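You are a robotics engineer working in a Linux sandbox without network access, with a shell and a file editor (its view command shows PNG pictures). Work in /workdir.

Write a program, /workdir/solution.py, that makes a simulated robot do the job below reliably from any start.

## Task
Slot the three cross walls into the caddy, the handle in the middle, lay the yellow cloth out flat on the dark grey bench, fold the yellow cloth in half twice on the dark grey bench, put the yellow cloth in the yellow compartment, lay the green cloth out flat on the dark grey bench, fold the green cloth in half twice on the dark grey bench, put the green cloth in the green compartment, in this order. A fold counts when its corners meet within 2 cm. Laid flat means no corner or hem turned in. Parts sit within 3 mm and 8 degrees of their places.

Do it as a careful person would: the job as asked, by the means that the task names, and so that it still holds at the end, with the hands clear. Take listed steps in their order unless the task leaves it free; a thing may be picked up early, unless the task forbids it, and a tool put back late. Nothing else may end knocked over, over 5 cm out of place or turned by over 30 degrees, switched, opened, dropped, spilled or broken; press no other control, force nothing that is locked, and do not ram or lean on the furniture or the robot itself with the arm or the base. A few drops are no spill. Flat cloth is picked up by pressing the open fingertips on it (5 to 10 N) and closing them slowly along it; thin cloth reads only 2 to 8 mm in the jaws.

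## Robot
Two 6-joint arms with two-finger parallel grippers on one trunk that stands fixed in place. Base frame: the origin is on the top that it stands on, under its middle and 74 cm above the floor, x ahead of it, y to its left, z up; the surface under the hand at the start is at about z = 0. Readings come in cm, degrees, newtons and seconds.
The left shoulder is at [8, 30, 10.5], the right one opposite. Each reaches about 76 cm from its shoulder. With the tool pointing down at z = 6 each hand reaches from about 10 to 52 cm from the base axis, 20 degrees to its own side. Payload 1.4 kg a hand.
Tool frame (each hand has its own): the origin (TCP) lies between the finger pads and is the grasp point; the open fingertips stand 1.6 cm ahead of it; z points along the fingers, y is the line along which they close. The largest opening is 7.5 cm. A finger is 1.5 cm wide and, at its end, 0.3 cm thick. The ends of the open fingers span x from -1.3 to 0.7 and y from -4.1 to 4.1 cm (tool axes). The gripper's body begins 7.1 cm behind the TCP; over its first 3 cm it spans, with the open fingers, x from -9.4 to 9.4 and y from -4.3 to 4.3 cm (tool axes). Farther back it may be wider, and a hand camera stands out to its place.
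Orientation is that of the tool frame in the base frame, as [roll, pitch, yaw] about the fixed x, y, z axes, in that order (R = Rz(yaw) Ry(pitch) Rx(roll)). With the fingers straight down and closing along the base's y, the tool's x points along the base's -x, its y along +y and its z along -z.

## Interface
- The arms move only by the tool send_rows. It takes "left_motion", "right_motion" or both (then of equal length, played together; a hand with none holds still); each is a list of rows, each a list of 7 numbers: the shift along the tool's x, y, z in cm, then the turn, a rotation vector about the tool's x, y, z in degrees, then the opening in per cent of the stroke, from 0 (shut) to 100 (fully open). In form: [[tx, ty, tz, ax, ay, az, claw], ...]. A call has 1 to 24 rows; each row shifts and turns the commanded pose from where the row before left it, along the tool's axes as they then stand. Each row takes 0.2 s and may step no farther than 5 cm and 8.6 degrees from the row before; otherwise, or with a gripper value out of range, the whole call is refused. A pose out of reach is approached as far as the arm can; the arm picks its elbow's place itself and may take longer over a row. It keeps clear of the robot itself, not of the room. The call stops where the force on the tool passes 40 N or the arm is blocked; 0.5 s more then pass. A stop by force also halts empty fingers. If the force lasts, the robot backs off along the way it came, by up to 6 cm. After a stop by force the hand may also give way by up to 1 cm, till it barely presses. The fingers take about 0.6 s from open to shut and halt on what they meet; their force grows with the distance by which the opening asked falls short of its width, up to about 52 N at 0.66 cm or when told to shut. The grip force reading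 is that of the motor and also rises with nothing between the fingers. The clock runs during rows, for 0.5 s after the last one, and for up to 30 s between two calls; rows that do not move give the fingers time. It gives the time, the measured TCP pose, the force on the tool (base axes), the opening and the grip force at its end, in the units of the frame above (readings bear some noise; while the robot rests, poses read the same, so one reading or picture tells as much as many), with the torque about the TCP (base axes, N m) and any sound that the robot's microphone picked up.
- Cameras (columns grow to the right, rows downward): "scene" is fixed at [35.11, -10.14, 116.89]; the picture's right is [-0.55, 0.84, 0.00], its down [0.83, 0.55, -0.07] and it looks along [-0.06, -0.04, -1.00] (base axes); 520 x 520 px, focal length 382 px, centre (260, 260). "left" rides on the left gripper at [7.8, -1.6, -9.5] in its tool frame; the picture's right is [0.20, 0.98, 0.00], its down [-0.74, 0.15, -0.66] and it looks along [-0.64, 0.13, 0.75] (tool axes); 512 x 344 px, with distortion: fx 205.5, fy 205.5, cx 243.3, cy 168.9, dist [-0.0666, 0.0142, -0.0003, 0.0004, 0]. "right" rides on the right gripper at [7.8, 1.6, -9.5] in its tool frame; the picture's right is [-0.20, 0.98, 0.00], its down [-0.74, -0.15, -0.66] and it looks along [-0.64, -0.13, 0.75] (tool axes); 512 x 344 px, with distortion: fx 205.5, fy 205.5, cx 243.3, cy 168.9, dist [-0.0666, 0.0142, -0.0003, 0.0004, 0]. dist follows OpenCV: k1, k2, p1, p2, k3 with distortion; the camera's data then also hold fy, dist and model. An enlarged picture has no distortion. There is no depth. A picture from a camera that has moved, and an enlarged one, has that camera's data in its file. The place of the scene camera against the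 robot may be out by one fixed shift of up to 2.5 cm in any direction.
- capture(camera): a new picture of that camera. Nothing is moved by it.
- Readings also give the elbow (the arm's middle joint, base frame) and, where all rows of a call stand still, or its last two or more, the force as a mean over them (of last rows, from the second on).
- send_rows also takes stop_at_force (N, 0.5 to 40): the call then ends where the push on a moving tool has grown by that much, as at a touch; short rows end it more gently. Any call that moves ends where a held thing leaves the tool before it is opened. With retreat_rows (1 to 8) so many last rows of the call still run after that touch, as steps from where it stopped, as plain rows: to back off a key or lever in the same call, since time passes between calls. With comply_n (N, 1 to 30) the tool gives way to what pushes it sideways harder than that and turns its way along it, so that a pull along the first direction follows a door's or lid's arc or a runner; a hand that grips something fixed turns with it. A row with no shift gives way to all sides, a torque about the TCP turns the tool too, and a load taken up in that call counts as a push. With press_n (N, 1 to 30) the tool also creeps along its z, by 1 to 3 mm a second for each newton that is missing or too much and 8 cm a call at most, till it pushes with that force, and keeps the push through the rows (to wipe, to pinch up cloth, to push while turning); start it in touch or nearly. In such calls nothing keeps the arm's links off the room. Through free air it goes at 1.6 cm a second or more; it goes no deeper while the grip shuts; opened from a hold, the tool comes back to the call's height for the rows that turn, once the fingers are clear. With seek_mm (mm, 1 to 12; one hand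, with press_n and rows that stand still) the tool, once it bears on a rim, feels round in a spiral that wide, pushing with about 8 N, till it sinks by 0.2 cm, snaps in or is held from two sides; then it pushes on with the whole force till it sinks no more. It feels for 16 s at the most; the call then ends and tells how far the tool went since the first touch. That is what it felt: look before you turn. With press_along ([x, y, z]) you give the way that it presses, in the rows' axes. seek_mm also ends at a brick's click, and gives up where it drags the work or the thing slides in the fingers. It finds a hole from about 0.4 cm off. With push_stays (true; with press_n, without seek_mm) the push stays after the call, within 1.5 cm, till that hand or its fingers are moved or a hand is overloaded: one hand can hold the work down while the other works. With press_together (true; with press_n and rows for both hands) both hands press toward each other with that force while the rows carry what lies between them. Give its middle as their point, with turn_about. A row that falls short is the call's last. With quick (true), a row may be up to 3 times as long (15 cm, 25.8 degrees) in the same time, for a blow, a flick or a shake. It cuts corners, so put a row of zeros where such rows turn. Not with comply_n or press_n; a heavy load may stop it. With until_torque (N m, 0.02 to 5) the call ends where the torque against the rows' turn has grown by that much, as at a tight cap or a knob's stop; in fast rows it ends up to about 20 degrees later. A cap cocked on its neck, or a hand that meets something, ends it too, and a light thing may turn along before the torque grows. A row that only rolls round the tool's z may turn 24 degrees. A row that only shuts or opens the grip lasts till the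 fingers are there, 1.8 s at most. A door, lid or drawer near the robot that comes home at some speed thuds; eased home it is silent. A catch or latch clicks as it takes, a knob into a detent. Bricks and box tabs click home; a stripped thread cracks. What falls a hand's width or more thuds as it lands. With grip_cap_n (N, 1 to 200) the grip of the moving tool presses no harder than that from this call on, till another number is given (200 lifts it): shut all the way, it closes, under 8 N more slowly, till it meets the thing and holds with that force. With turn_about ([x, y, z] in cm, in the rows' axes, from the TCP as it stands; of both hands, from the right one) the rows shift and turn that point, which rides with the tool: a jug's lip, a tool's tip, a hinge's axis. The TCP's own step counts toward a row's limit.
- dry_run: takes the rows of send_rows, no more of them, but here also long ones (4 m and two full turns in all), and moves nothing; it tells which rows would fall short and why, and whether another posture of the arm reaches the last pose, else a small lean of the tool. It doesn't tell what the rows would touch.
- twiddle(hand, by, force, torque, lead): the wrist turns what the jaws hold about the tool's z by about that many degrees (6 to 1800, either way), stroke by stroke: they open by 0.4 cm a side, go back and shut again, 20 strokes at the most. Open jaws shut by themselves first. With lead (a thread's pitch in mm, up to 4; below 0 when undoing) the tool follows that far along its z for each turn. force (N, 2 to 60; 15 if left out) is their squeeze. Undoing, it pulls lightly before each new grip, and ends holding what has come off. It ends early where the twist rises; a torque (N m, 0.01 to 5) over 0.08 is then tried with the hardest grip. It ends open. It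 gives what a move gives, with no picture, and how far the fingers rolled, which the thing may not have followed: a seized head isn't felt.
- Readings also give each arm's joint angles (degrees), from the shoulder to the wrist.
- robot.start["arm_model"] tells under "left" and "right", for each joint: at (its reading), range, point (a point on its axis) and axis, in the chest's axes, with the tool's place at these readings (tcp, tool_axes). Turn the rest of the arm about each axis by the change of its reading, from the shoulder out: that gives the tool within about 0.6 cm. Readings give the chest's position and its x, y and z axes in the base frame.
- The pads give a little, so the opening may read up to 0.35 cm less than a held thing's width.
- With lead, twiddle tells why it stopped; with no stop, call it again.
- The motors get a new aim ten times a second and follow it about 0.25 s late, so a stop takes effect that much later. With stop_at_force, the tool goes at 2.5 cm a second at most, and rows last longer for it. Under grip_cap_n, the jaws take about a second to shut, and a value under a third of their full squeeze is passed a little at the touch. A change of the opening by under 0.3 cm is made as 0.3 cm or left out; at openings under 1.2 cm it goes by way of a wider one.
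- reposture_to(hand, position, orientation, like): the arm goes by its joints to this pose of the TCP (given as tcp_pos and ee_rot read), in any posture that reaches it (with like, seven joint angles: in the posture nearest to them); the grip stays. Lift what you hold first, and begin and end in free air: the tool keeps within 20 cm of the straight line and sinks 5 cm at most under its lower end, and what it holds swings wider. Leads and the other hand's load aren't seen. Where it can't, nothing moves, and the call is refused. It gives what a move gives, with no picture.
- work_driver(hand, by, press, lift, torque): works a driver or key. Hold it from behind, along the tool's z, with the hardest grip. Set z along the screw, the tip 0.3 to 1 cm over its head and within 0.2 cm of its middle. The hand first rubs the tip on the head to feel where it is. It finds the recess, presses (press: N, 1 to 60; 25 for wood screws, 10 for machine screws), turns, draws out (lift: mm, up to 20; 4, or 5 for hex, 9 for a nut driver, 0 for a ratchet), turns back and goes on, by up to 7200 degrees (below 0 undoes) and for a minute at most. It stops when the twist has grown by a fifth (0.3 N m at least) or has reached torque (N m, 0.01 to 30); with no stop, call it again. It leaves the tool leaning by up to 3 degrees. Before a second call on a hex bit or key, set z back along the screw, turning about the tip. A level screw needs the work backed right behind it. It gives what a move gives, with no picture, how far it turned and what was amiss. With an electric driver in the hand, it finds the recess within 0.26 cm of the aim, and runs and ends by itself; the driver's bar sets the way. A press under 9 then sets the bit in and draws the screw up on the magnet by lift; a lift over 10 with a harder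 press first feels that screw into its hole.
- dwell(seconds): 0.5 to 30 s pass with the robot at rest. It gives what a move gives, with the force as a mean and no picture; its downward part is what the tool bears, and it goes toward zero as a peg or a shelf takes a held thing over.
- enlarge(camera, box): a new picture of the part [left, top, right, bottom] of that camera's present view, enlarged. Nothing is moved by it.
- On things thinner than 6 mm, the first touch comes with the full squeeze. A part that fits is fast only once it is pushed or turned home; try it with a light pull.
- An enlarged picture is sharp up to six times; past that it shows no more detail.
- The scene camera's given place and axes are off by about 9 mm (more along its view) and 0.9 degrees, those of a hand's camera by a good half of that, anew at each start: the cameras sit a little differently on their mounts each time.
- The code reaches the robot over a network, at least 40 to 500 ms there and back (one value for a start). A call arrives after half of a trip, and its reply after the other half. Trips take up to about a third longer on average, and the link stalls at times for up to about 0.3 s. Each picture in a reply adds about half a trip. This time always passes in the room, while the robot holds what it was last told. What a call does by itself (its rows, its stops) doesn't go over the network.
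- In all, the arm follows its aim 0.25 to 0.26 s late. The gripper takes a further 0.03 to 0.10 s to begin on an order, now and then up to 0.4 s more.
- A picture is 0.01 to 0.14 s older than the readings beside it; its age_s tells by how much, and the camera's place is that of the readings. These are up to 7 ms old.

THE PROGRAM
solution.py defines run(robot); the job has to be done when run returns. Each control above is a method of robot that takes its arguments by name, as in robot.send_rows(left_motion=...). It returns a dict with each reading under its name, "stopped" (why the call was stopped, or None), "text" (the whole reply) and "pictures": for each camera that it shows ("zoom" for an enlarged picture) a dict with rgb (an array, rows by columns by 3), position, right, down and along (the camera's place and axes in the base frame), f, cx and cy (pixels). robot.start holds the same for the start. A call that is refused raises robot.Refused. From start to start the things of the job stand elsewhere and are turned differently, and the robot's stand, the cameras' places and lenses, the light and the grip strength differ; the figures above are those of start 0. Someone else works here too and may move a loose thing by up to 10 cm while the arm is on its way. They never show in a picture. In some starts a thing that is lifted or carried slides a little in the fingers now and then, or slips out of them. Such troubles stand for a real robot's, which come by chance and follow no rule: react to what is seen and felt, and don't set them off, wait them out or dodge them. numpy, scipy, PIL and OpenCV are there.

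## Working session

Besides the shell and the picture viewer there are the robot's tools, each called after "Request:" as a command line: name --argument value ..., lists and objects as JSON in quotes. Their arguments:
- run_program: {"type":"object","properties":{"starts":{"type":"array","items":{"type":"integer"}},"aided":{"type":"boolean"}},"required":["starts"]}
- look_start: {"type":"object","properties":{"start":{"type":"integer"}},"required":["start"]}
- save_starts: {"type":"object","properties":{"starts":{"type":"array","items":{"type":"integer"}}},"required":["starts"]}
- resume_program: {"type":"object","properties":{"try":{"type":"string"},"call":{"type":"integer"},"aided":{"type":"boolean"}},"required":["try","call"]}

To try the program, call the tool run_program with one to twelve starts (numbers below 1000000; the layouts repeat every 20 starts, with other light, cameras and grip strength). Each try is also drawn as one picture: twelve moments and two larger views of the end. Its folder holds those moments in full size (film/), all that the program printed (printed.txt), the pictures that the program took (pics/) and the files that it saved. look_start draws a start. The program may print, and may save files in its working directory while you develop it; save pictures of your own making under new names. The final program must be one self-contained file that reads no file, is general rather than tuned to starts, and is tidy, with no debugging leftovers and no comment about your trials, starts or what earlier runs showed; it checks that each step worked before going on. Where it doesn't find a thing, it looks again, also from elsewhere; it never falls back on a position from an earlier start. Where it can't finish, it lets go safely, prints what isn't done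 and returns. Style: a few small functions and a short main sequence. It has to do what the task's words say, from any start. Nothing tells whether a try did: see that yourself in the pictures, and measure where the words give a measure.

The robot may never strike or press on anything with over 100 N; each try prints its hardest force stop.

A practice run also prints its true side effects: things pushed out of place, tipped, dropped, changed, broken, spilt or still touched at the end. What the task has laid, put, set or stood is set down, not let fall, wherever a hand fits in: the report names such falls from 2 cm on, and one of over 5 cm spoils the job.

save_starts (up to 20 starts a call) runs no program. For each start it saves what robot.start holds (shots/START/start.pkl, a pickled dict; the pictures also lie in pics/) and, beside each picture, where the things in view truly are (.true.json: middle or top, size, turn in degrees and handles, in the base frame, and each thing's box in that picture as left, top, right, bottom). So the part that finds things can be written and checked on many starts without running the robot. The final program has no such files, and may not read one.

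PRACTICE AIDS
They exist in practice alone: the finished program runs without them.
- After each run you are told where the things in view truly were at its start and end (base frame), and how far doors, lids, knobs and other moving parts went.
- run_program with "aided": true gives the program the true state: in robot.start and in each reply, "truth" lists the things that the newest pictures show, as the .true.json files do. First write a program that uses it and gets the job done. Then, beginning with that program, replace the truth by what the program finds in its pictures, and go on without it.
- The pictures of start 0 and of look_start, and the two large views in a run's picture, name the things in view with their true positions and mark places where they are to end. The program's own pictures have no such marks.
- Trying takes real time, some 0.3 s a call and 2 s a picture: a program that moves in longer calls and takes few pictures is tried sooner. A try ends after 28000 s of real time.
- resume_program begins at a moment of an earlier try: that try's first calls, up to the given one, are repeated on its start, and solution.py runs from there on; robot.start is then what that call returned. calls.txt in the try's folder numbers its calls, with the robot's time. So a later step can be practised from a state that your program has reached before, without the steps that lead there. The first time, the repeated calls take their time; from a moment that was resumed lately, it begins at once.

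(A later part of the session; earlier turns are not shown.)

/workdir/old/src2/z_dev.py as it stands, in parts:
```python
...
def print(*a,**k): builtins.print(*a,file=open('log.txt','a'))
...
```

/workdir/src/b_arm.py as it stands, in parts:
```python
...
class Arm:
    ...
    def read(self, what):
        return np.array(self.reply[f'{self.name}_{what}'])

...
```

```bash
cd /workdir && cat src/f_cell.py src/g_walls.py src/e_calibrate.py
```

```text
class Cell:
    """The robot and what it knows of the things on the bench."""

    def __init__(self, robot):
        self.robot = robot
        self.arms = self.left, self.right = Arm(robot, 'left'), Arm(robot, 'right')
        self.scene = self.given = View(robot.start['pictures']['scene'])
        self.caddy = self.rest = self.watched = None  # watched: the caddy as the left camera sees it
        self.waiting, self.slotted = list(PLACES), []  # the walls in the rest and in the caddy

    def overhead(self, points=None):
        """A new picture from the scene camera, enlarged round the points."""
        view = capture(self.robot, 'scene') if points is None else enlarge(self.robot, 'scene', self.scene, points)
        return view.carried(self.given.pose, self.scene.pose)

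    def stand_aside(self, right=-65., left=-5., radius=25.):
        """Draw the hands in toward these bearings from their bases."""
        drive({arm: arm.route(*arm.reaching(at(arm.base + radius * heading(angle), 14), (5, 0, 0)), 13)
               for arm, angle in zip(self.arms, (left, right))})

    def slot(self, index):
        """The wall for a slot (-1, 0 or 1) at its place."""
        wall = END_WALL if index else HANDLE_WALL
        return wall.placed(self.caddy.point(index * PITCH, 0, .5), self.caddy.axes @ turn(90 * UP))

    def screens(self):
        """What may hide a thing from a camera."""
        return [hand_of(arm) for arm in self.arms] + [self.slot(index) for index in self.slotted]

    def locate(self, view, body, others=(), shift=1., turn_by=2.5):
        """The thing on the bench where this picture shows it."""
        found, share = fit(view, body, on_bench(body, shift, turn_by, .25, .4), [*self.screens(), *others])
        note(f'   locate share {share:.2f} moved {found.origin - body.origin} {turn_of(found.axes @ body.axes.T)}')  # dev
        keep(view, [found], self.screens() + list(others))  # dev
        if share < SEEN:
            raise Lost('a part is not where it was')
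        return found

    def search(self, what, spot):
        """What `spot` finds in a scene picture, with the arms out of the way here or there."""
        for right, left in ((-65, -5), (-100, 30), (10, -5)):
            self.stand_aside(right, left)
            found = spot(self.overhead())
            if found is not None:
                return found
        raise Trouble(f'{what} was not found')

    def find_caddy(self):
        rough = self.search('the caddy', spot_caddy)
        self.caddy = upright(self.locate(self.overhead(rough.corners()), rough, turn_by=4))

    def find_rest(self):
        self.rest = self.search('the wall rest', lambda view: spot_rest(view, self.caddy, self.waiting))


def survey(cell):
    """Measure, on the caddy, how far the arms and the cameras are off."""
    for attempt in range(3):
        rough = (attempt == 0 and spot_caddy(cell.scene)) or cell.search('the caddy', spot_caddy)
        rough, _ = fit(cell.overhead() if attempt else cell.scene, rough, on_bench(rough, 1.5, 3, 2, .6))
        seen, share = fit(cell.overhead(rough.corners()), rough, on_bench(rough, .4, 1, 1.5, .6))
        sightings = []
        for toward, lean in ((115, 15), (80, 40), (40, 10)):
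            drive({arm: arm.route(*viewpoint(arm, seen.edges(6)[0], lambda way: -abs(wrap(bearing(way) + arm.side * toward)) / 60,
                                             [lean]), 13) for arm in cell.arms})
            sightings += [Sighting(arm, capture(cell.robot, arm.name), upright(seen)) for arm in cell.arms]
        cell.caddy, misfits = solve_errors(cell.arms, sightings, upright(seen))
        note(f'survey share {share:.2f} {A(*[s.share for s in sightings])} misfits {A(*misfits)} caddy {cell.caddy.origin} {turn_of(cell.caddy.axes)[2]:.2f}')  # dev
        for arm in cell.arms:
            arm.aim = arm.pose
            note(f'   {arm.name} {arm.error}')  # dev
        if share > SEEN and sorted(misfits)[-2] < 4:
            cell.scene = cell.scene.carried(seen.pose, cell.caddy.pose)
            return
    raise Trouble('the cameras do not agree on the caddy')


# ---------------------------------------------------------------- the walls

HOVER, CARRY, WALL_OPENING = 4.6, 10.5, 2.6


def plan_grasp(cell, wall, goal):
    """The cost, the wall's pose, its goal and the hand's pose on it, for the best grasp that suits both; or None."""
    arm, found = cell.right, []
    depth = 3.7 if wall.high[:, 2].max() > 4 else 1.8
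    for lean, offset, *flips in itertools.product(range(0, 46, 5), range(2, -7 if depth < 2 else -1, -2), (0, 180), (0, 180)):
        grasp = np.array([offset, 0, depth]), tool(0, lean)
        ends = [(body.origin, body.axes @ turn(flip * UP)) for body, flip in zip((wall, goal), flips)]
        poses = [carried(grasp, ORIGIN, end) for end in ends]
        margin = min(arm.margin(*raised(pose, height)) for pose in poses for height in (0, HOVER + 1))
        lenses = [arm.eye.carried(ORIGIN, pose).origin for pose in poses]
        room = min(min(dist(lens, arm.base) - 9.8, cell.caddy.gap(lens) - 3) for lens in lenses)
        if margin > 4 and room > 0:
            found.append((lean + abs(offset) + 10 * max(2 - room, 0) + max(22 - margin, 0), *ends, grasp))
    return min(found, key=lambda plan: plan[0], default=None)


def grip(arm, holder, pose, look_at, opening, widths):
    """Close the fingers at `pose` on a part of `holder`, corrected by what `look_at` makes of the hand's picture."""
    arm.move(*arm.route(*raised(pose, HOVER), 12, opening))
    pose = carried(pose, holder.pose, look_at(look(arm)).pose)
    arm.move(*arm.route(*raised(pose, 2.5), 0)[-2:], step=2)
    arm.move(pose, step=1.3)
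    settle(arm, tries=1)
    log(arm, 'before grip')  # dev
    arm.move((None, None, 0), (None, None, 0), grip=1.5)
    log(arm, 'gripped')  # dev
    if not widths[0] < arm.width < widths[1]:
        raise Lost('the fingers missed')
    return pose


def watch_slot(cell, goal):
    """Bring the left camera to where it sees the slot from the side, and find the caddy in its picture."""
    arm, corners = cell.left, np.r_[goal.corners(), goal.corners() + 7 * UP]
    arm.move(*arm.route(*viewpoint(arm, corners, lambda way: 2 * min(abs(way @ goal.axes[:, 1]), .7), clear=13), 13, 0))
    cell.watched = cell.caddy
    for points, off in ((None, .6), (np.r_[corners + 5 * X, corners - 5 * X], .15)):
        view = look(arm, points)
        cell.watched, share = fit(view, cell.watched, freedoms(view.origin, off * np.eye(3), 2 * off * np.eye(3)), cell.screens())
        note(f'   watch share {share:.2f} {cell.watched.origin - cell.caddy.origin} {turn_of(cell.watched.axes @ cell.caddy.axes.T)}')  # dev
        keep(view, [cell.watched], cell.screens())  # dev


def sight_wall(cell, wall, caddy, doubt=1.):
    """The wall, which is in or over the caddy, where the left camera shows it along its length and in height."""
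    corners = np.r_[wall.corners() + doubt * UP, wall.corners() * [1, 1, 0]]
    view = look(cell.left, np.r_[corners + 4 * X, corners - 4 * X])
    others = [wall.carried(caddy.pose, cell.watched.pose), *cell.screens()]
    fits = [fit(view, cell.watched, on_bench(cell.watched, off, off), others) for off in (.04, .4)]
    cell.watched, caddy_share = fits[fits[1][1] > 1.15 * fits[0][1]]
    keep(view, [cell.watched], others)  # dev
    view = view.carried(cell.watched.pose, caddy.pose)
    along, across, up = wall.axes.T
    ways = freedoms(cell.right.pose[0], [.6 * doubt * along, .03 * across, .4 * doubt * up], [2.5 * doubt * across, .2 * up])
    found, share = fit(view, wall, ways, [caddy, *cell.screens()])
    note(f'   shares {fits[0][1]:.2f} {fits[1][1]:.2f} {share:.2f} moved {(found.origin - wall.origin) @ wall.axes} {turn_of(wall.axes.T @ found.axes)}')  # dev
    keep(view, [found], [caddy] + cell.screens())  # dev
    if share < SEEN:
        raise Lost('the wall is not to be seen')
    return found


def in_plane(wall, goal):
    """The wall, put in the plane of its slot."""
    tip, axes = carried(wall.pose, goal.pose, ORIGIN)
    return wall.placed(*carried((tip * [1, 0, 1], turn(turn_of(axes) * Y)), ORIGIN, goal.pose))


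def offset_of(wall, goal):
    """How far the wall's worse end is from its goal along its length, across it and in height."""
    return np.abs([(wall.point(end, 0, 0) - goal.point(end, 0, 0)) @ goal.axes for end in (-10, 10)]).max(0)


def align_wall(cell, wall, goal):
    """Bring the held wall right over its slot; gives the wall in the hand's axes and the caddy as the hand sees it."""
    arm = cell.right
    for attempt in range(5):
        caddy, pose = cell.locate(look(arm), cell.caddy, [wall.carried(ORIGIN, arm.pose)]), arm.pose
        if attempt < 2:
            wall = sight_wall(cell, wall.carried(ORIGIN, pose), caddy, 2.5 if attempt == 0 else 1).carried(pose, ORIGIN)
        held, over = wall.carried(ORIGIN, pose), goal.placed(*raised(goal.carried(cell.caddy.pose, caddy.pose).pose, HOVER))
        note(f'  align off {offset_of(held, over)} true {true_wall(cell, goal)}')  # dev
        if attempt and (offset_of(held, over) < (.25, .2, .6)).all():
            break
        arm.move(carried(pose, held.pose, over.pose), step=1.5, spin=3)
        settle(arm, within=.1, tries=2)
    return wall, caddy


def enter_slot(cell, wall, seat, caddy, drift):
    """Lower the held wall, swaying it across the slot's mouth; tells whether both its ends went in."""
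    arm, across = cell.right, seat.axes[:, 1]
    tip, axes = carried(ORIGIN, wall.pose, seat.pose)
    arm.move((tip + 2 * UP - drift * across, axes), step=.5)
    log(arm, 'mouth')  # dev
    arm.move(*[(tip + height * UP + (sway - drift) * across,)
               for height, sway in ((1.9, .45), (1.8, -.45), (1.7, .45), (1.6, -.45), (1.3, 0), (.9, 0))], step=.4)
    log(arm, 'half down')  # dev
    if arm.pose[0][2] > tip[2] + 2.1:
        return False
    seen = sight_wall(cell, in_plane(wall.carried(ORIGIN, arm.pose), seat), caddy)
    note(f'  half off {offset_of(seen, seat)} {(seen.origin - seat.origin) @ seat.axes} true {true_wall(cell, seat)}')  # dev
    return offset_of(seen, seat)[2] < 2.1


def sink_wall(cell, wall, goal, seat):
    """Let the wall sink in its slots; while one end stays up, shift it toward the other. Tells whether it is home."""
    arm = cell.right
    for _ in range(4):
        arm.move((None, None, WALL_OPENING), (), raised(carried(ORIGIN, wall.pose, seat.pose), .4), grip=1)
        caddy = cell.locate(look(arm), cell.caddy, [seat])
        seat = goal.carried(cell.caddy.pose, caddy.pose)
        seen = sight_wall(cell, seat.placed(*raised(seat.pose, .4)), caddy, 1.2)
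        back, front = (seen.point(end, 0, 0)[2] - seat.origin[2] for end in (-9, 9))
        note(f'  sunk {back:.2f} {front:.2f} {(seen.origin - seat.origin) @ seat.axes} true {true_wall(cell, seat)}')  # dev
        if max(back, front) < .5:
            return True
        arm.move(raised(carried(ORIGIN, wall.pose, seat.pose), .4))
        arm.move((None, None, 0), (), grip=1.5)
        arm.move((arm.aim[0] + .8 * np.sign(back - front) * seat.axes[:, 0],), (), step=.2)
    return False


def seat_wall(cell, wall, goal):
    """Bring the held wall (given in the hand's axes) home in its slot."""
    arm, drift = cell.right, 0.
    for _ in range(9):
        wall, caddy = align_wall(cell, wall, goal)
        seat = goal.carried(cell.caddy.pose, caddy.pose)
        if enter_slot(cell, wall, seat, caddy, drift) and sink_wall(cell, wall, goal, seat):
            return
        held = wall.carried(ORIGIN, arm.pose)
        seat = goal.carried(cell.caddy.pose, cell.locate(look(arm), cell.caddy, [held]).pose)
        drift = np.clip(drift + .6 * (held.origin - seat.origin) @ seat.axes[:, 1], -.35, .35)
        note(f'  stuck drift {drift:.2f} true {true_wall(cell, goal)}')  # dev
        tip, axes = carried(ORIGIN, wall.pose, seat.pose)
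        arm.move((tip + 2 * UP, axes), (tip + (HOVER + 1) * UP,), step=1)
    raise Trouble('a wall does not go down in its slot')


def choose_wall(cell, index):
    """The place in the rest of a wall for this slot, and the plan for it; an awkward rest is set straight first."""
    for attempt in range(2):
        plans = {place: plan for place in cell.waiting if bool(place) == bool(index)
                 if (plan := plan_grasp(cell, PLACES[place].placed(cell.rest.point(0, place, .5), cell.rest.axes), cell.slot(index)))}
        if plans:
            return min(plans.items(), key=lambda item: item[1][0])
        if attempt or not index:
            raise Trouble('no grasp suits both the rest and the slot')
        place = at([30, cell.caddy.origin[1] - 25])
        move_rest(cell, place, [angle for angle in range(0, 360, 20)
                                if plan_grasp(cell, END_WALL.placed(place + .5 * UP, turn(angle * UP)), cell.slot(index))])


def slot_wall(cell, index):
    """Take a wall from the rest and put it in this slot."""
    arm = cell.right
    place, (_, start, end, grasp) = choose_wall(cell, index)
    note(f'== slot {index} place {place} grasp {grasp[0]} lean {np.degrees(np.arcsin(grasp[1][0, 2])):.0f}')  # dev
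    goal = cell.slot(index).placed(*end)
    pose = grip(arm, cell.rest, carried(grasp, ORIGIN, start), lambda view: cell.locate(view, cell.rest, [cell.caddy]),
                WALL_OPENING, (.25, .7))
    watch_slot(cell, goal)
    cell.waiting.remove(place)
    cell.rest = rest_with(cell.waiting).placed(*cell.rest.pose)
    arm.move(raised(pose, HOVER), step=1.5)
    arm.move(*arm.route(*raised(carried(grasp, ORIGIN, end), HOVER + 3), grasp[0][2] + CARRY), step=2.5, spin=5)
    seat_wall(cell, goal.carried(carried(grasp, ORIGIN, end), ORIGIN), goal)
    arm.move(raised(arm.aim, 6), step=2)
    cell.slotted.append(index)
    note(f'  released {true_wall(cell, goal)}')  # dev


def move_rest(cell, place, angles=range(0, 360, 15)):
    """Carry the rest, by one of its rails, to this place and one of these angles."""
    arm, rest, found = cell.right, cell.rest, []
    for rail, yaw, lean, goal in itertools.product((-4.8, 4.8), (-90, 90), (0, 10, 20), [turn(a * UP) for a in angles]):
        grasp = np.array([rail, 0, .75]), tool(yaw, lean)
        poses = [carried(grasp, ORIGIN, end) for end in (rest.pose, (place, goal))]
        margin = min(arm.margin(*pose) for pose in poses)
        room = min(min(dist(pose[0], arm.base) - 6, dist(arm.eye.carried(ORIGIN, pose).origin, arm.base)) for pose in poses)
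        rolls = [arm.attitude(*pose)[2] for pose in poses]
        found.append((min(margin, 6) + min(room, 14) - lean / 10 - np.ptp(rolls) / 90, len(found), *poses))
    _, _, start, end = max(found)
    note(f'== move rest {start[0]} {arm.attitude(*start)} -> {end[0]} {arm.attitude(*end)}')  # dev
    pose = grip(arm, rest, start, lambda view: cell.locate(view, rest, [cell.caddy]), 3.6, (1.2, 2))
    arm.move(*arm.route(*raised(end, 1), 3.3), step=2, spin=4)
    arm.move(raised(end, -.1), step=.8)
    arm.move((None, None, 3.6), (None, None, 3.6), raised(end, 6), step=2, grip=1)
    cell.rest = upright(cell.locate(look(arm), rest.carried(start, end), [cell.caddy]))


# ---------------------------------------------------------------- measuring the robot's own errors

FINGER_ENDS = np.array([[.5, -3.95, 0], [.5, 3.95, 0]])
USUAL_ERROR = np.array([.3, .25, .3, 2.2, 2, 2.5, .8, .8, .25, .5, .35, .5, .35, .35, .35])


def finger_apex(image, guess):
    """The pixel of the dark fingertip that stands up near `guess` in a grey picture, or None."""
    scale, reach = 4, 30
    patch = cv2.warpAffine(image, np.c_[scale * np.eye(2), scale * (reach - guess)], (2 * scale * reach,) * 2, flags=cv2.INTER_CUBIC)
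    patch = cv2.GaussianBlur(patch, (0, 0), 2)
    dark, light = np.percentile(patch[-60:], 12), np.percentile(patch[:120], 30)
    for _ in range(2):
        labels, count = ndimage.label(patch < (dark + light) / 2)
        rows, columns = np.nonzero(labels == 1 + np.argmax(np.bincount(labels[-1], minlength=count + 2)[1:]))
        if len(rows) < 500 or rows.min() < 20 or light < 1.2 * dark:
            return None
        top, middle = rows.min(), int(columns[rows < rows.min() + 5].mean())
        light = np.median(patch[top - 16:top - 8, max(middle - 10, 0):middle + 10])
    apex = np.array([columns[rows < top + 5].mean(), top]) / scale + guess - reach
    return apex if dist(apex, guess) < 24 else None


def fingertips(arm, views):
    """The pixels of the open fingertips; blending the pictures evens out what lies behind them."""
    greys = np.float32([view.rgb.max(-1) for view in (arm.eye, *views)])
    found = [[apex for image in (greys.max(0), greys.mean(0), greys[0]) if (apex := finger_apex(image, guess)) is not None]
             for guess in arm.eye.pixels(FINGER_ENDS)]
    if not all(found):
        raise Lost(f'the {arm.name} camera does not show the fingertips')
    return np.array([np.median(apexes, axis=0) for apexes in found])


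class Sighting:
    """Where one hand picture shows the caddy."""

    def __init__(self, arm, view, caddy):
        self.arm, self.view, view = arm, view, mounted(arm, view)
        body, self.share = fit(view, caddy, freedoms(view.origin, 1.8 * np.eye(3), 3 * np.eye(3)), [hand_of(arm)])
        self.seen = carried(body.pose, view.pose, ORIGIN)

    def misfit(self, caddy):
        """How far the picture is from what the arm's errors and the caddy's place predict, in usual errors."""
        pose = self.arm.true(reading_of(self.arm, self.view))
        tip, axes = carried(pose, carried(self.seen, ORIGIN, mounted(self.arm, self.view).pose), caddy.pose)
        return np.r_[(tip - pose[0]) / .15, turn_of(axes @ pose[1].T) / .3] * (self.share > .25)


def solve_errors(arms, sightings, caddy):
    """Set the arms' errors to those that explain the sightings best; gives the caddy and each sighting's misfit."""
    tips = {arm: fingertips(arm, [s.view for s in sightings if s.arm is arm]) for arm in arms}

    def apply(x):
        for arm, error in zip(arms, x[3:].reshape(len(arms), -1)):
            arm.error = error * USUAL_ERROR
        return caddy.placed(caddy.origin + at(x), turn(x[2] * UP) @ caddy.axes)

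    def misfits(x):
        body = apply(x)
        off = np.concatenate([s.misfit(body) for s in sightings]
                             + [np.ravel(true_eye(arm).pixels(FINGER_ENDS) - tips[arm]) / .4 for arm in arms])
        return np.r_[off / (1 + (off / 2) ** 2) ** .25, x[:3] / 5, x[3:]]

    caddy = apply(optimize.least_squares(misfits, np.zeros(3 + 15 * len(arms)), ftol=1e-4).x)
    return caddy, [abs(s.misfit(caddy)).max() if s.share > .25 else np.inf for s in sightings]
```

```bash
cd /workdir && cat src/d_fit.py; cat an4.py an3.py pics.py mockc.py ed.py lg.sh
```

```text
# ---------------------------------------------------------------- finding the plywood parts

BENCH, WOOD, LIT_WOOD, CUT, YELLOW, GREEN, HIDDEN = range(7)
COLOURS = np.array([[120, 117, 125], [140, 110, 55], [220, 180, 105], [62, 44, 38], [220, 178, 50], [85, 145, 85], [0, 0, 0.]])
CONTRAST = np.array([[.25, .25, .25], [1, -1, 0], [.5, .5, -1]]).T
PITCH = 18.8
SEEN = .17  # the share of its edges that a picture must show of a thing


class Body(Placed):
    """A thing made of boxes (x, y and z range, and what its x, y and z faces show)."""

    def __init__(self, boxes):
        self.boxes, (self.origin, self.axes) = boxes, ORIGIN
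        spans = np.sort(np.array([box[:3] for box in boxes], float))
        self.low, self.high, self.faces = spans[..., 0], spans[..., 1], np.array([box[3] for box in boxes])

    def point(self, *local):
        return self.origin + self.axes @ np.array(local, float)

    def corners(self):
        return np.array([self.point(*p) for p in itertools.product(*zip(self.low.min(0), self.high.max(0)))])

    def gap(self, point):
        local = (point - self.origin) @ self.axes
        return np.linalg.norm(local - np.clip(local, self.low, self.high), axis=1).min()

    def cast(self, origin, rays):
        """How far each ray goes to this body, and what it meets there."""
        start, rays = (origin - self.origin) @ self.axes, (rays @ self.axes)[:, None] + 1e-9
        a, b = (self.low - start) / rays, (self.high - start) / rays
        near = np.minimum(a, b)
        depth = np.where((near.max(-1) < np.maximum(a, b).min(-1)) & (near.max(-1) > 0), near.max(-1), np.inf)
        box, each = depth.argmin(1), np.arange(len(depth))
        return depth[each, box], self.faces[box, near[each, box].argmax(-1)]

    def edges(self, step):
        """Points along all box edges, and the edges' directions."""
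        points, ways = [], []
        for low, high in zip(self.low, self.high):
            for k in range(3):
                count = int(round((high[k] - low[k]) / step))
                spans = [(low[i], high[i]) if high[i] - low[i] > .05 else (high[i],) for i in range(3)]
                spans[k] = low[k] + (np.arange(count) + .5) / max(count, 1) * (high[k] - low[k])
                grid = np.stack(np.meshgrid(*spans), -1).reshape(-1, 3)
                points.append(grid)
                ways.append(np.tile(np.eye(3)[k], (len(grid), 1)))
        return self.origin + np.concatenate(points) @ self.axes.T, np.concatenate(ways) @ self.axes.T


UPRIGHT = (CUT, WOOD, CUT)
CADDY = Body([((-20.2, 20.2), (-9.2, 9.2), (0, .5), (CUT, WOOD, LIT_WOOD)),
              ((.35, 18.5), (-9.1, 9.1), (.5, .52), (YELLOW,) * 3), ((-18.5, -.35), (-9.1, 9.1), (.5, .52), (GREEN,) * 3)]
             + [(x, (side * 9.2, side * 9.7), z, UPRIGHT) for side in (-1, 1)
                for x, z in [((-20.2, 20.2), (0, 1.5))] + [((end * a, end * b), (1.5, 4)) for end in (-1, 1)
                                                           for a, b in ((.3, PITCH - .3), (PITCH + .3, 20.2))]])
END_WALL = Body([((-9.1, 9.1), (-.25, .25), (0, 1), UPRIGHT), ((-10.1, 10.1), (-.25, .25), (1, 3.5), UPRIGHT)])
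HANDLE_WALL = Body(END_WALL.boxes + [((-3.45, 3.45), (-.25, .25), (5.3, 6.2), (HIDDEN, WOOD, CUT)),
                                     ((-4.2, 4.2), (-.25, .25), (3.5, 4.4), (HIDDEN, WOOD, CUT))]
                   + [((side * 2.6, side * 3.7), (-.25, .25), (4.4, 5.3), (HIDDEN, WOOD, HIDDEN)) for side in (-1, 1)])
REST = Body([((-5.6, 5.6), (-4.3, 4.3), (0, .5), (CUT, CUT, WOOD))]
            + [((side * 4, side * 5.6), (-4.3, 4.3), (.5, 1.5), (WOOD, WOOD, WOOD)) for side in (-1, 1)])
PLACES = {-3.2: END_WALL, 0: HANDLE_WALL, 3.2: END_WALL}


def rest_with(places):
    """The rest with walls standing at these places across it."""
    return Body(REST.boxes + [(x, np.add(y, place), np.add(z, .5), faces)
                              for place in places for x, y, z, faces in PLACES[place].boxes])


def hand_of(arm):
    """The gripper, as something that hides what is behind it."""
    half = arm.width / 2
    return Body([((back, .9), (side * (half - .1), side * (half + thick)), z, (HIDDEN,) * 3) for side in (-1, 1)
                 for back, thick, z in ((-1.5, .9, (-2, .2)), (-2.2, 1.5, (-4.5, -2)), (-4, 2.6, (-9, -4.5)))]
                + [((-4.5, 1.5), (-5.5, 5.5), (-20, -8.5), (HIDDEN,) * 3)]).placed(*arm.pose)


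def outline(view, body, others, step):
    """The edge points of `body` that show: points, pixels, normals in the picture and the change of colour there."""
    points, ways = body.edges(step)
    pixels = view.pixels(points)
    along = view.pixels(points + .05 * ways) - pixels
    normals = along[:, ::-1] * [1, -1] / (np.linalg.norm(along, axis=1, keepdims=True) + 1e-9)
    depth = (points - view.origin) @ view.axes[:, 2]
    keep = view.holds(pixels, 3) & (depth > 2)
    points, pixels, normals, depth = points[keep], pixels[keep], normals[keep], depth[keep]
    seen, near = [], []
    for side in (-.3, .3):
        rays = view.rays(pixels + side * normals)
        ranges, faces = np.array([b.cast(view.origin, rays) for b in (body, *others)]).transpose(1, 0, 2)
        near.append(ranges.min(0))
        seen.append(np.where(np.isinf(near[-1]), BENCH, faces[ranges.argmin(0), np.arange(len(rays))]).astype(int))
    keep = (seen[0] != seen[1]) & (np.maximum(*seen) < HIDDEN) & (abs(np.minimum(*near) - depth) < .25)
    before, after = COLOURS[seen[0][keep]], COLOURS[seen[1][keep]]
    change = (after - before) @ CONTRAST / (before + after).mean(1, keepdims=True) * 2
    return points[keep], pixels[keep], normals[keep], change


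def edge_strength(view, pixels, normals, change, offsets, blur):
    """How well the picture shows each expected edge at each offset along its normal."""
    image = view.rgb.astype(np.float32)
    spots = (pixels[:, None] + offsets[:, None] * normals[:, None]).astype(np.float32)
    profiles = cv2.remap(cv2.GaussianBlur(image, (0, 0), .5), spots[..., 0], spots[..., 1], cv2.INTER_CUBIC,
                         borderMode=cv2.BORDER_REPLICATE)
    spacing = offsets[1] - offsets[0]
    light = ndimage.gaussian_filter1d(profiles.mean(-1), 6 * blur / spacing, axis=1) + 10
    slope = ndimage.gaussian_filter1d(profiles, blur / spacing, axis=1, order=1) @ CONTRAST / (light[..., None] * spacing)
    size = np.linalg.norm(change, axis=1)
    match = np.einsum('nlk,nk->nl', slope, change / size[:, None])
    match -= .5 * np.sqrt(np.maximum((slope ** 2).sum(-1) - match ** 2, 0))
    return np.tanh(np.maximum(match, 0) * 2.5 * (blur + 1) / size[:, None])


def freedoms(pivot, shifts=(), turns=()):
    """Ways in which a body may be off, one usual error each: rows of (turn in radians, shift of the base's origin)."""
    return np.array([np.r_[0, 0, 0, shift] for shift in shifts]
                    + [np.r_[np.radians(t), np.cross(pivot, np.radians(t))] for t in turns])


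def fit(view, body, ways, others=(), step=.6):
    """Move `body` in the given ways till its edges lie on those in the picture; gives it and the share found."""
    rng, amounts, spread = np.random.default_rng(0), np.zeros(len(ways)), np.eye(len(ways))
    for blur in (5, 2.5, 1.2, .8, .8):
        points, pixels, normals, change = outline(view, body, others, step * (2 if blur > 2 else 1))
        if len(points) < 12:
            return body, 0.
        motion = np.cross(ways[:, None, :3], points) + ways[:, None, 3:]
        slopes = ((view.pixels(points + .01 * motion) - pixels) * normals).sum(-1) / .01
        offsets = np.arange(-24, 24.1) * blur / 2
        strength, each = edge_strength(view, pixels, normals, change, offsets, blur), np.arange(len(points))
        move = np.zeros(len(ways))
        if blur > 1:
            wide = ndimage.gaussian_filter1d(strength, 1.5, axis=1)
            wide[:, [0, -1]] = 0
            spread = np.linalg.inv(np.eye(len(ways)) / 2 + slopes @ slopes.T / len(points) / (6 * blur) ** 2)
            for _ in range(10):
                tries = rng.multivariate_normal(move, spread, 500)
                score = wide[each, np.clip(np.rint(tries @ slopes * 2 / blur) + 24, 0, 48).astype(int)].mean(1)
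                elite = tries[np.argsort(-score + .003 * ((tries + amounts) ** 2).sum(1))[:40]]
                move, spread = elite.mean(0), .8 * np.cov(elite.T) + .2 * spread
        for width in (2 * blur, 1.3 * blur, blur):
            pull = strength ** 3 * np.exp(-.5 * ((offsets - (move @ slopes)[:, None]) / (2 * width)) ** 2)
            peak = np.clip(pull.argmax(1), 3, 45)[:, None] + np.arange(-3, 4)
            mass = strength[each[:, None], peak] ** 4 + 1e-12
            found = (mass * offsets[peak]).sum(1) / mass.sum(1)
            weight = np.minimum(strength[each, peak[:, 3]] * 2, 1) ** 2 / (1 + ((found - move @ slopes) / width) ** 2) ** 2
            information = (slopes * weight) @ slopes.T / (2 * blur ** 2)
            move = np.linalg.solve(information + np.eye(len(ways)), (slopes * weight) @ found / (2 * blur ** 2) - amounts)
        amounts += move
        twist = move @ ways
        rotation, middle = Rotation.from_rotvec(twist[:3]).as_matrix(), points.mean(0)
        body = body.placed(middle + np.cross(twist[:3], middle) + twist[3:] + rotation @ (body.origin - middle),
                           rotation @ body.axes)
    return body, float(weight.mean())


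def on_bench(body, shift, turn_by, rise=0., tilt=0.):
    """The ways in which a thing that stands on the bench may seem to be off."""
    return freedoms(body.origin, np.diag([shift, shift, rise]), np.diag([tilt, tilt, turn_by]))


def upright(body):
    return body.placed(at(body.origin), turn(bearing(body.axes[:, 0]) * UP))


def tints(view):
    """How yellow, how green and how brown each pixel is, from 0 to 1."""
    r, g, b = cv2.GaussianBlur(view.rgb.astype(np.float32), (0, 0), .7).transpose(2, 0, 1)
    warm, green = (np.minimum(r, g) - b) / (np.maximum(r, g) + 20), (g - np.maximum(r, b)) / (g + 20)
    return {'yellow': np.clip((warm - .2) / .12, 0, 1) * (r > .92 * g) * (g > .68 * r),
            'green': np.clip((green - .06) / .08, 0, 1),
            'brown': np.clip(((r - b) / (r + 20) - .1) / .1, 0, 1) * (r > g)}


def ground_grid(low, high, cell, z=0.):
    x, y = np.meshgrid(np.arange(low[0], high[0], cell), np.arange(low[1], high[1], cell), indexing='ij')
    return np.stack([x, y, np.full_like(x, z)], -1)


def within(local, half_x, half_y, middle_x=0.):
    return 1. * (abs(local[..., 0] - middle_x) < half_x) * (abs(local[..., 1]) < half_y)


def best_match(grid, maps, pattern, reach, angles):
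    """The place, turn and score at which `pattern` (a weight for each map, from a thing's own x and y) fits best."""
    cell = grid[1, 0, 0] - grid[0, 0, 0]
    reach = round(reach / cell) * cell
    around, found = ground_grid((-reach, -reach), (reach + cell / 2,) * 2, cell), []
    for angle in angles:
        weights = pattern(around @ turn(angle * UP))
        score = sum(cv2.filter2D(np.float32(m), -1, np.float32(w), borderType=cv2.BORDER_CONSTANT) for m, w in zip(maps, weights))
        spot = np.unravel_index(score.argmax(), score.shape)
        found.append((score[spot] / np.maximum(weights, 0).sum(), angle, spot))
    score, angle, spot = max(found)
    return at(grid[spot]), angle, score


def spot_caddy(view):
    """The caddy's rough place, from its two coloured floors."""
    def pattern(local):
        ring = within(local, 25, 14.5) - within(local, 21.5, 11)
        return [within(local, 9, 9, side * PITCH / 2) - ring for side in (1, -1)]

    grid, tint = ground_grid((-15, -45), (65, 45), 1, .5), tints(view)
    place, angle, score = best_match(grid, [view.sample(grid, tint[c]) for c in ('yellow', 'green')], pattern, 29, range(0, 360, 6))
    return CADDY.placed(place, turn(angle * UP)) if score > .4 else None


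def spot_rest(view, caddy, walls):
    """The rest, in which walls stand at these places, or None."""
    def pattern(local):
        def footprint(extra):
            return np.max([within(local, 5.6 + extra, 4.3 + extra)]
                          + [within(local - y * Y, 10.1 + extra, .7 + extra) for y in walls], 0)
        return [footprint(0) - .7 * (footprint(4) - footprint(1.5))]

    grid, tint = ground_grid((-15, -60), (60, 15), .5, 1.5), tints(view)
    cloth = ndimage.binary_dilation(ndimage.binary_opening(view.sample(grid, tint['yellow']) > .5, np.ones((19, 19))), iterations=12)
    brown = view.sample(grid, tint['brown']) * ~cloth * (1 - within((grid - caddy.origin) @ caddy.axes, 21, 10.5))
    for _ in range(4):
        place, angle, _ = best_match(grid, [brown], pattern, 17, range(-90, 90, 5))
        rest = rest_with(walls).placed(place, turn(angle * UP))
        rest, share = fit(view, rest, on_bench(rest, 1, 5), [caddy])
        if share > SEEN:
            return rest
        brown *= np.linalg.norm(grid - place, axis=-1) > 9
    return None
from an3 import *
for stage in ('once','twice'):
  print(stage,'st col low tilt back grip inset | w | moved corner rel. tips at down: opened, swept, done(dx,dz) | err(x,y) vs static')
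  for st,c,sg,g in load(sys.argv[1]):
    if sg!=stage or 'pinched' not in g: continue
    P=g['before']['P']; far=[i for i in np.argsort(-P[:,0])[:2]]; near=[i for i in np.argsort(-P[:,0])[2:]]
    key=(lambda i:-P[i,1]) if stage=='once' else (lambda i:0)
    far.sort(key=key); near.sort(key=key)
    par=g['before']['par']; line=f"{st:>2s} {c[0]} "+' '.join(f'{v:g}' for v in par.values())
    line=line.ljust(26)+f"w{g['pinched']['w'][0]:.2f} {g['pinched']['w'][1]:.2f}"
    if stage=='twice':
        line+=f" F1 {np.linalg.norm(P[far[0]]-P[far[1]]):.1f} {np.linalg.norm(P[near[0]]-P[near[1]]):.1f}"
    if 'done' in g:
        line+=f" >{g['down']['w'][1]:.2f}"
        for k,i in enumerate(far):
            T=g['down']['tips'][k if stage=='once' else 1]
            line+=' |'+','.join(f"{g[t]['P'][i,0]-T[0]:5.1f}{g[t]['P'][i,2]:4.1f}" for t in ('opened','swept','done'))
            Q=g['done']['P']; e=Q[i]-(Q[near[k]] if stage=='once' else Q[near].mean(0)); line+=f" e{e[0]:5.1f}{e[1]:5.1f}"
    print(line)
import json,glob,sys,numpy as np,itertools
np.set_printoptions(precision=1,suppress=True,linewidth=200)
def load(run):
    for f in sorted(glob.glob(f'runs/{run}_start*/rec.jsonl')):
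        G={}
        k=0
        for l in open(f):
            d=json.loads(l); d['P']=np.array(d['P'])
            if d['tag']=='before': k+=1
            G.setdefault((k,d['colour'],d['stage']),{})[d['tag']]=d
        for key,g in G.items(): yield f.split('/')[1][9:],key[1],key[2],g
def s(a): return ' '.join(f'{x:5.1f}' for x in np.ravel(a))
if __name__=='__main__':
  for st,c,stage,g in load(sys.argv[1]):
    if stage!=sys.argv[2] or 'before' not in g: continue
    P=g['before']['P']; o=np.lexsort((-P[:,1],-np.sign(P[:,0]))) 
    print(st,c,g['before']['par'],'n',g['before']['n'])
    for t in sys.argv[3].split(','):
        if t in g: d=g[t]; print(f'  {t:8s}','|'.join(s(p) for p in d['P'][o]),' T',s(d['tips'][0]),'|',s(d['tips'][1]),'w',d['w'])
# pics.py RUN stage tag offset(s) : montage of kept pictures at record n+offset
from an3 import *
import cv2,os
run,stage,tag=sys.argv[1:4]; pat=sys.argv[4]; cols=int(sys.argv[5]); sc=float(sys.argv[6]); only=sys.argv[7].split(',') if len(sys.argv)>7 else None
ims=[]
for st,c,sg,g in load(run):
    if sg!=stage or tag not in g or (only and st+c[0] not in only): continue
    for p in pat.split(','):
        fs=[f for f in sorted(glob.glob(f'runs/{run}_start{st}/k*{p}.jpg')) if int(os.path.basename(f)[1:4])<=g[tag]['n']]
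        im=cv2.resize(cv2.imread(fs[-1]),None,fx=sc,fy=sc,interpolation=cv2.INTER_AREA); cv2.putText(im,st+c[0],(3,14),0,.5,(255,0,255),1); ims.append(im)
h,w=max(i.shape[0] for i in ims),max(i.shape[1] for i in ims)
M=np.zeros(((len(ims)+cols-1)//cols*h,cols*w,3),np.uint8)
for k,i in enumerate(ims): M[k//cols*h:k//cols*h+i.shape[0],k%cols*w:k%cols*w+i.shape[1]]=i
cv2.imwrite('v/m.png',M)
# whole pipeline offline, with a made-up cloth
import sys,pickle,os,numpy as np
from mock import Mock
def go(n,show):
    g={}; exec(open('/workdir/solution.py').read(),g); os.chdir('/workdir'); m=Mock(n)
    os.makedirs('/tmp/mock',exist_ok=True); os.chdir('/tmp/mock'); os.system('rm -f *')
    fit0=g['fit']
    g['fit']=lambda v,b,w,o=(),**k: fit0(v,b,w,o,**k) if v.size[0]==v.size[1] else (b,.5)
    g['Arm'].width=property(lambda a: float(a.read('gripper_width')) if a.read('gripper_width')>.25 else type('W',(float,),{'__lt__':lambda s,o:o>.3,'__gt__':lambda s,o:True})(.4))
    g['solve_errors']=lambda arms,s,c:(c,[1]*6)
    S={}
    def see(cell,colour,expected,toward=0.):
        cell.stand_aside(); st=g['DEV']['stage']; k=S[colour,st]=S.get((colour,st),0)+1
        s,off={'flat':((28,28),0),'once':((14,28),-7),'twice':((28,14),0) if k==1 else ((14,14),-7),'in':((14,14),0)}[st]
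        if st=='flat': expected=g['fold_place'](cell)
        return g['Patch'](g['ground_grid']((-s[0]/2,-s[1]/2),(s[0]/2,s[1]/2),.2).reshape(-1,3)@g['turn']([0,0,-ANG])+expected+[off,0,0],toward)
    g['see_cloth']=see; g['sight_hem']=lambda cell,v,c,corner,o,i,s:corner+i*s; g['tr']=lambda *a:None
    if SKIP: g['slot_wall']=lambda cell,i:(cell.slotted.append(i),cell.waiting.pop(),setattr(cell,'rest',g['rest_with'](cell.waiting).placed(*cell.rest.pose)))
    g['run'](m); L=[l for l in open('log.txt') if l.startswith(('##','== move','Trou','  File')) or 'Error' in l or 'Trouble' in l]; print(n,''.join(L)[-show:])
ANG=float(os.environ.get('ANG',0)); SKIP=int(os.environ.get('SKIP',1))
for n in sys.argv[2:]: go(int(n),int(sys.argv[1]))
def sub(f,a,b,n=1):
    f='/workdir/src/'+f
    s=open(f).read(); assert s.count(a)>=1,(f,a); assert n==0 or s.count(a)==1,(f,a,s.count(a)); open(f,'w').write(s.replace(a,b))
def cut(f,a,b,new):
    "replace from the start of a up to the start of b (b=None: to the end)"
    f='/workdir/src/'+f
    s=open(f).read(); i=s.index(a); j=len(s) if b is None else s.index(b,i+1); open(f,'w').write(s[:i]+new+s[j:])
# lg.sh RUN STARTS PATTERN [WIDTH]
for s in $2; do echo "--- $s"; grep -v "^  File\|^    [a-z~^]\|^      *[~^]\|Traceback" runs/$1_start$s/log.txt | grep -- "$3" | sed 's/ real=[0-9]*//; s/  */ /g; s/\[ /[/g; s/ \]/]/g' | cut -c1-${4:-200}; done
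```

```bash
cd /workdir && python3 an4.py 051; ls runs | tail -12; ls runs/051_start5 | head -5; ls runs/051_start5 | wc -l; python3 - <<'E'
import json
print(open('/workdir/shots/12/pics/'+sorted(__import__('os').listdir('/workdir/shots/12/pics'))[0]).read()[:10] if 0 else sorted(__import__('os').listdir('/workdir/shots/12/pics')))
E
```

```text
once st col low tilt back grip inset | w | moved corner rel. tips at down: opened, swept, done(dx,dz) | err(x,y) vs static
 0 y 1.8 0 0 0.6 2.5      w0.18 0.19 >0.19 |  1.8 0.6,  1.8 0.6, -1.8 0.9 e  5.8 -0.1 |  1.7 0.4,  1.7 0.4, -1.7 0.2 e  4.4  0.0
 0 g 0.8 0 1 2.5 1.5      w0.23 0.23 >0.23 |  2.7 2.2,  2.7 2.2, -4.1 1.0 e  0.1 -0.8 |  3.6 3.1,  3.6 3.1, -4.6 0.6 e -1.0  0.3
 1 y 0.8 -12 1 0.6 1.5    w0.00 0.24
 2 y 0.8 -12 1 0.6 1.5    w0.00 0.17
 3 y 1.8 -12 0 2.5 2.5    w0.18 0.18 >0.18 |  3.1 0.2,  3.1 0.2, -1.9 0.5 e -0.9 -3.8 |  1.3 0.1,  1.3 0.1, -2.1 0.3 e  3.4 -3.1
 3 g 1.8 -12 1 2.5 1.5    w0.00 0.24
 4 y 0.8 -12 0 0.6 2.5    w0.24 0.20 >0.20 |  2.1 0.8,  2.1 0.8, -3.5 1.8 e  0.3 -0.7 | -0.3 1.1, -0.3 1.1, -5.3 0.4 e -1.0  0.5
 4 g 0.8 -12 1 0.6 1.5    w0.17 0.17 >0.17 |  2.4 0.3,  2.4 0.3, -5.5 1.8 e -0.4 -0.6 |  1.8 0.2,  1.8 0.2, -6.7 0.9 e -2.3  0.5
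 5 y 0.8 0 1 0.6 2.5      w0.20 0.20 >0.20 |  1.8 0.5,  1.8 0.5, -3.0 1.8 e  1.3 -0.4 |  2.4 0.4,  2.4 0.4, -3.9 1.8 e -0.1  0.4
 5 g 0.8 0 0 2.5 2.5      w0.20 0.20 >0.20 | -2.2 1.8, -2.2 1.8, -4.2 0.2 e  1.1 -1.0 | -1.8 2.6, -1.8 2.6, -3.8 0.3 e -1.5 -0.1
 6 y 0.8 -12 1 0.6 2.5    w0.18 0.20 >0.20 |  1.3 1.1,  1.3 1.1,  0.9 0.6 e -0.2 -0.4 |  2.8 2.9,  2.8 2.9, -4.6 0.6 e -1.1  0.6
 6 g 0.8 0 0 2.5 1.5      w0.22 0.22 >0.22 |  2.1 0.5,  2.1 0.5, -3.3 1.9 e  1.0 -0.4 |  2.1 0.3,  2.1 0.3, -5.1 1.2 e -1.6  0.7
 7 y 1.8 0 1 2.5 2.5      w0.20 0.19 >0.19 |  1.0 1.0,  1.0 1.0, -1.8 0.3 e  4.3 -0.4 |  1.5 0.3,  1.5 0.3, -2.5 0.2 e  3.0 -0.1
 8 y 0.8 -12 1 0.6 2.5    w0.17 0.18 >0.18 |  3.1 0.7,  3.1 0.7, -1.1 1.2 e  4.5 -1.7 |  2.4 0.1,  2.4 0.1, -2.3 0.2 e  3.7 -1.1
 8 g 0.8 0 1 0.6 2.5      w0.23 0.20 >0.20 |  2.1 0.7,  2.1 0.7, -1.8 0.5 e  0.8 -3.2 |  2.3 0.2,  2.3 0.2,  2.3 0.4 e  6.0 -2.1
 9 y 0.8 0 0 0.6 2.5      w0.16 0.16 >0.16 |  2.2 0.6,  2.2 0.6, -3.8 1.2 e -0.0 -0.3 |  0.4 1.5,  0.4 1.5, -5.8 0.1 e -2.3  1.7
 9 g 1.8 0 0 2.5 2.5      w0.16 0.16 >0.16 |  1.8 1.2,  1.8 1.2, -1.9 1.6 e  4.7 -0.1 |  1.3 1.1,  1.3 1.1, -0.6 1.6 e  3.5  0.5
twice st col low tilt back grip inset | w | moved corner rel. tips at down: opened, swept, done(dx,dz) | err(x,y) vs static
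 0 y 0.8 -12 1 0.6 2.4    w0.23 0.23 F1 4.3 6.1 >0.22 | -3.8 0.1, -3.8 0.1, -7.4 0.1 e -2.6  3.3 |  1.9 0.3,  1.9 0.3, -3.4 1.9 e  1.4 -1.5
 0 g 0.8 -12 1 2.5 2.4    w0.28 0.32 F1 1.2 1.1 >0.30 |  1.8 2.1,  1.8 2.1, -4.8 1.7 e  1.3  1.4 |  2.0 1.2,  2.0 1.2, -7.6 0.3 e -1.4 -2.6
 3 y 0.8 -12 1 0.6 7      w1.35 0.18 F1 4.7 3.9 >0.18 | -3.4 0.3, -3.4 0.3, -7.3 0.3 e -2.1  5.9 | 14.2 0.1, 14.2 0.1,  8.5 0.1 e 13.7 15.8
 4 y 1.8 -12 1 0.6 7      w1.53 0.20 F1 1.0 1.8 >0.20 |  0.7 0.5,  0.7 0.5, -5.0 1.4 e  0.7  1.6 |  0.6 0.1,  0.6 0.1, -7.1 1.4 e -1.4  0.2
 4 g 0.8 -12 0 2.5 2.4    w0.17 0.17 F1 2.4 1.8 >0.17 |  4.2 3.3,  4.2 3.3, 10.4 0.1 e 16.9 -8.0 |  1.1 2.1,  1.1 2.1,  7.1 0.1 e 13.5-19.4
 5 y 1.8 0 1 2.5 7        w1.48 0.25 F1 1.7 1.9 >0.25 |  1.6 0.5,  1.6 0.5, -5.3 0.9 e  0.0  0.5 |  0.2 1.5,  0.2 1.5, -6.5 0.5 e -1.1 -0.1
 5 g 1.8 0 1 0.6 7        w1.50 0.25 F1 1.4 1.5 >0.20 |  2.3 1.7,  2.3 1.7, -4.7 1.7 e -0.5  0.8 |  8.5 0.2,  8.5 0.2,  8.5 0.2 e 12.7  1.1
 6 y 1.8 0 0 0.6 5        w1.46 0.27 F1 1.4 0.7 >0.27 |  3.3 1.0,  3.3 1.0, -4.2 3.4 e  0.1  4.2 |  2.8 2.1,  2.8 2.1, -7.7 0.1 e -3.4  1.0
 6 g 0.8 0 0 2.5 7        w1.46 0.29 F1 2.1 1.8 >0.29 |  0.1 4.0,  0.1 4.0, -3.7 1.1 e  1.2  0.8 | -0.6 3.3, -0.6 3.3, -5.1 1.2 e -0.2  0.1
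 7 y 1.8 -12 1 2.5 2.4    w0.00 0.19 F1 3.0 4.9
 8 y 0.8 -12 1 0.6 5      w1.46 0.44 F1 4.0 5.2 >0.23 |  1.9 2.9,  1.9 2.9, -5.3 0.3 e -0.3  3.9 | 13.6 1.2, 13.6 1.2,  9.5 2.0 e 14.6  7.8
 8 g 0.8 -12 1 2.5 7      w1.53 0.18 F1 6.4 3.6 >0.20 |  4.7 3.0,  4.7 3.0, -4.3 0.9 e -1.3  6.3 | 12.6 0.1, 12.6 0.1, 11.7 0.1 e 14.7 10.9
 9 y 0.8 -12 1 2.5 2.4    w0.36 0.20 F1 2.9 1.0 >0.20 |  2.9 0.5,  2.9 0.5,  2.5 0.9 e  5.7 12.0 |  0.7 0.3,  0.7 0.3, -4.5 2.6 e -1.4  0.7
 9 g 0.8 -12 1 0.6 7      w1.44 0.88 F1 3.8 5.7 >0.84 |  6.7 1.9,  6.7 1.9,  5.9 1.3 e 10.5  5.4 | -4.6 0.6, -4.6 0.6, -5.0 0.3 e -0.4  3.0
049_start7
050_start1
051_start0
051_start1
051_start2
051_start3
051_start4
051_start5
051_start6
051_start7
051_start8
051_start9
calls.txt
cp_green.pkl
cp_greenflat.pkl
cp_greenin.pkl
cp_greenonce.pkl
132
['000_left.json', '000_left.png', '000_left.true.json', '000_right.json', '000_right.png', '000_right.true.json', '000_scene.json', '000_scene.png', '000_scene.true.json']
```

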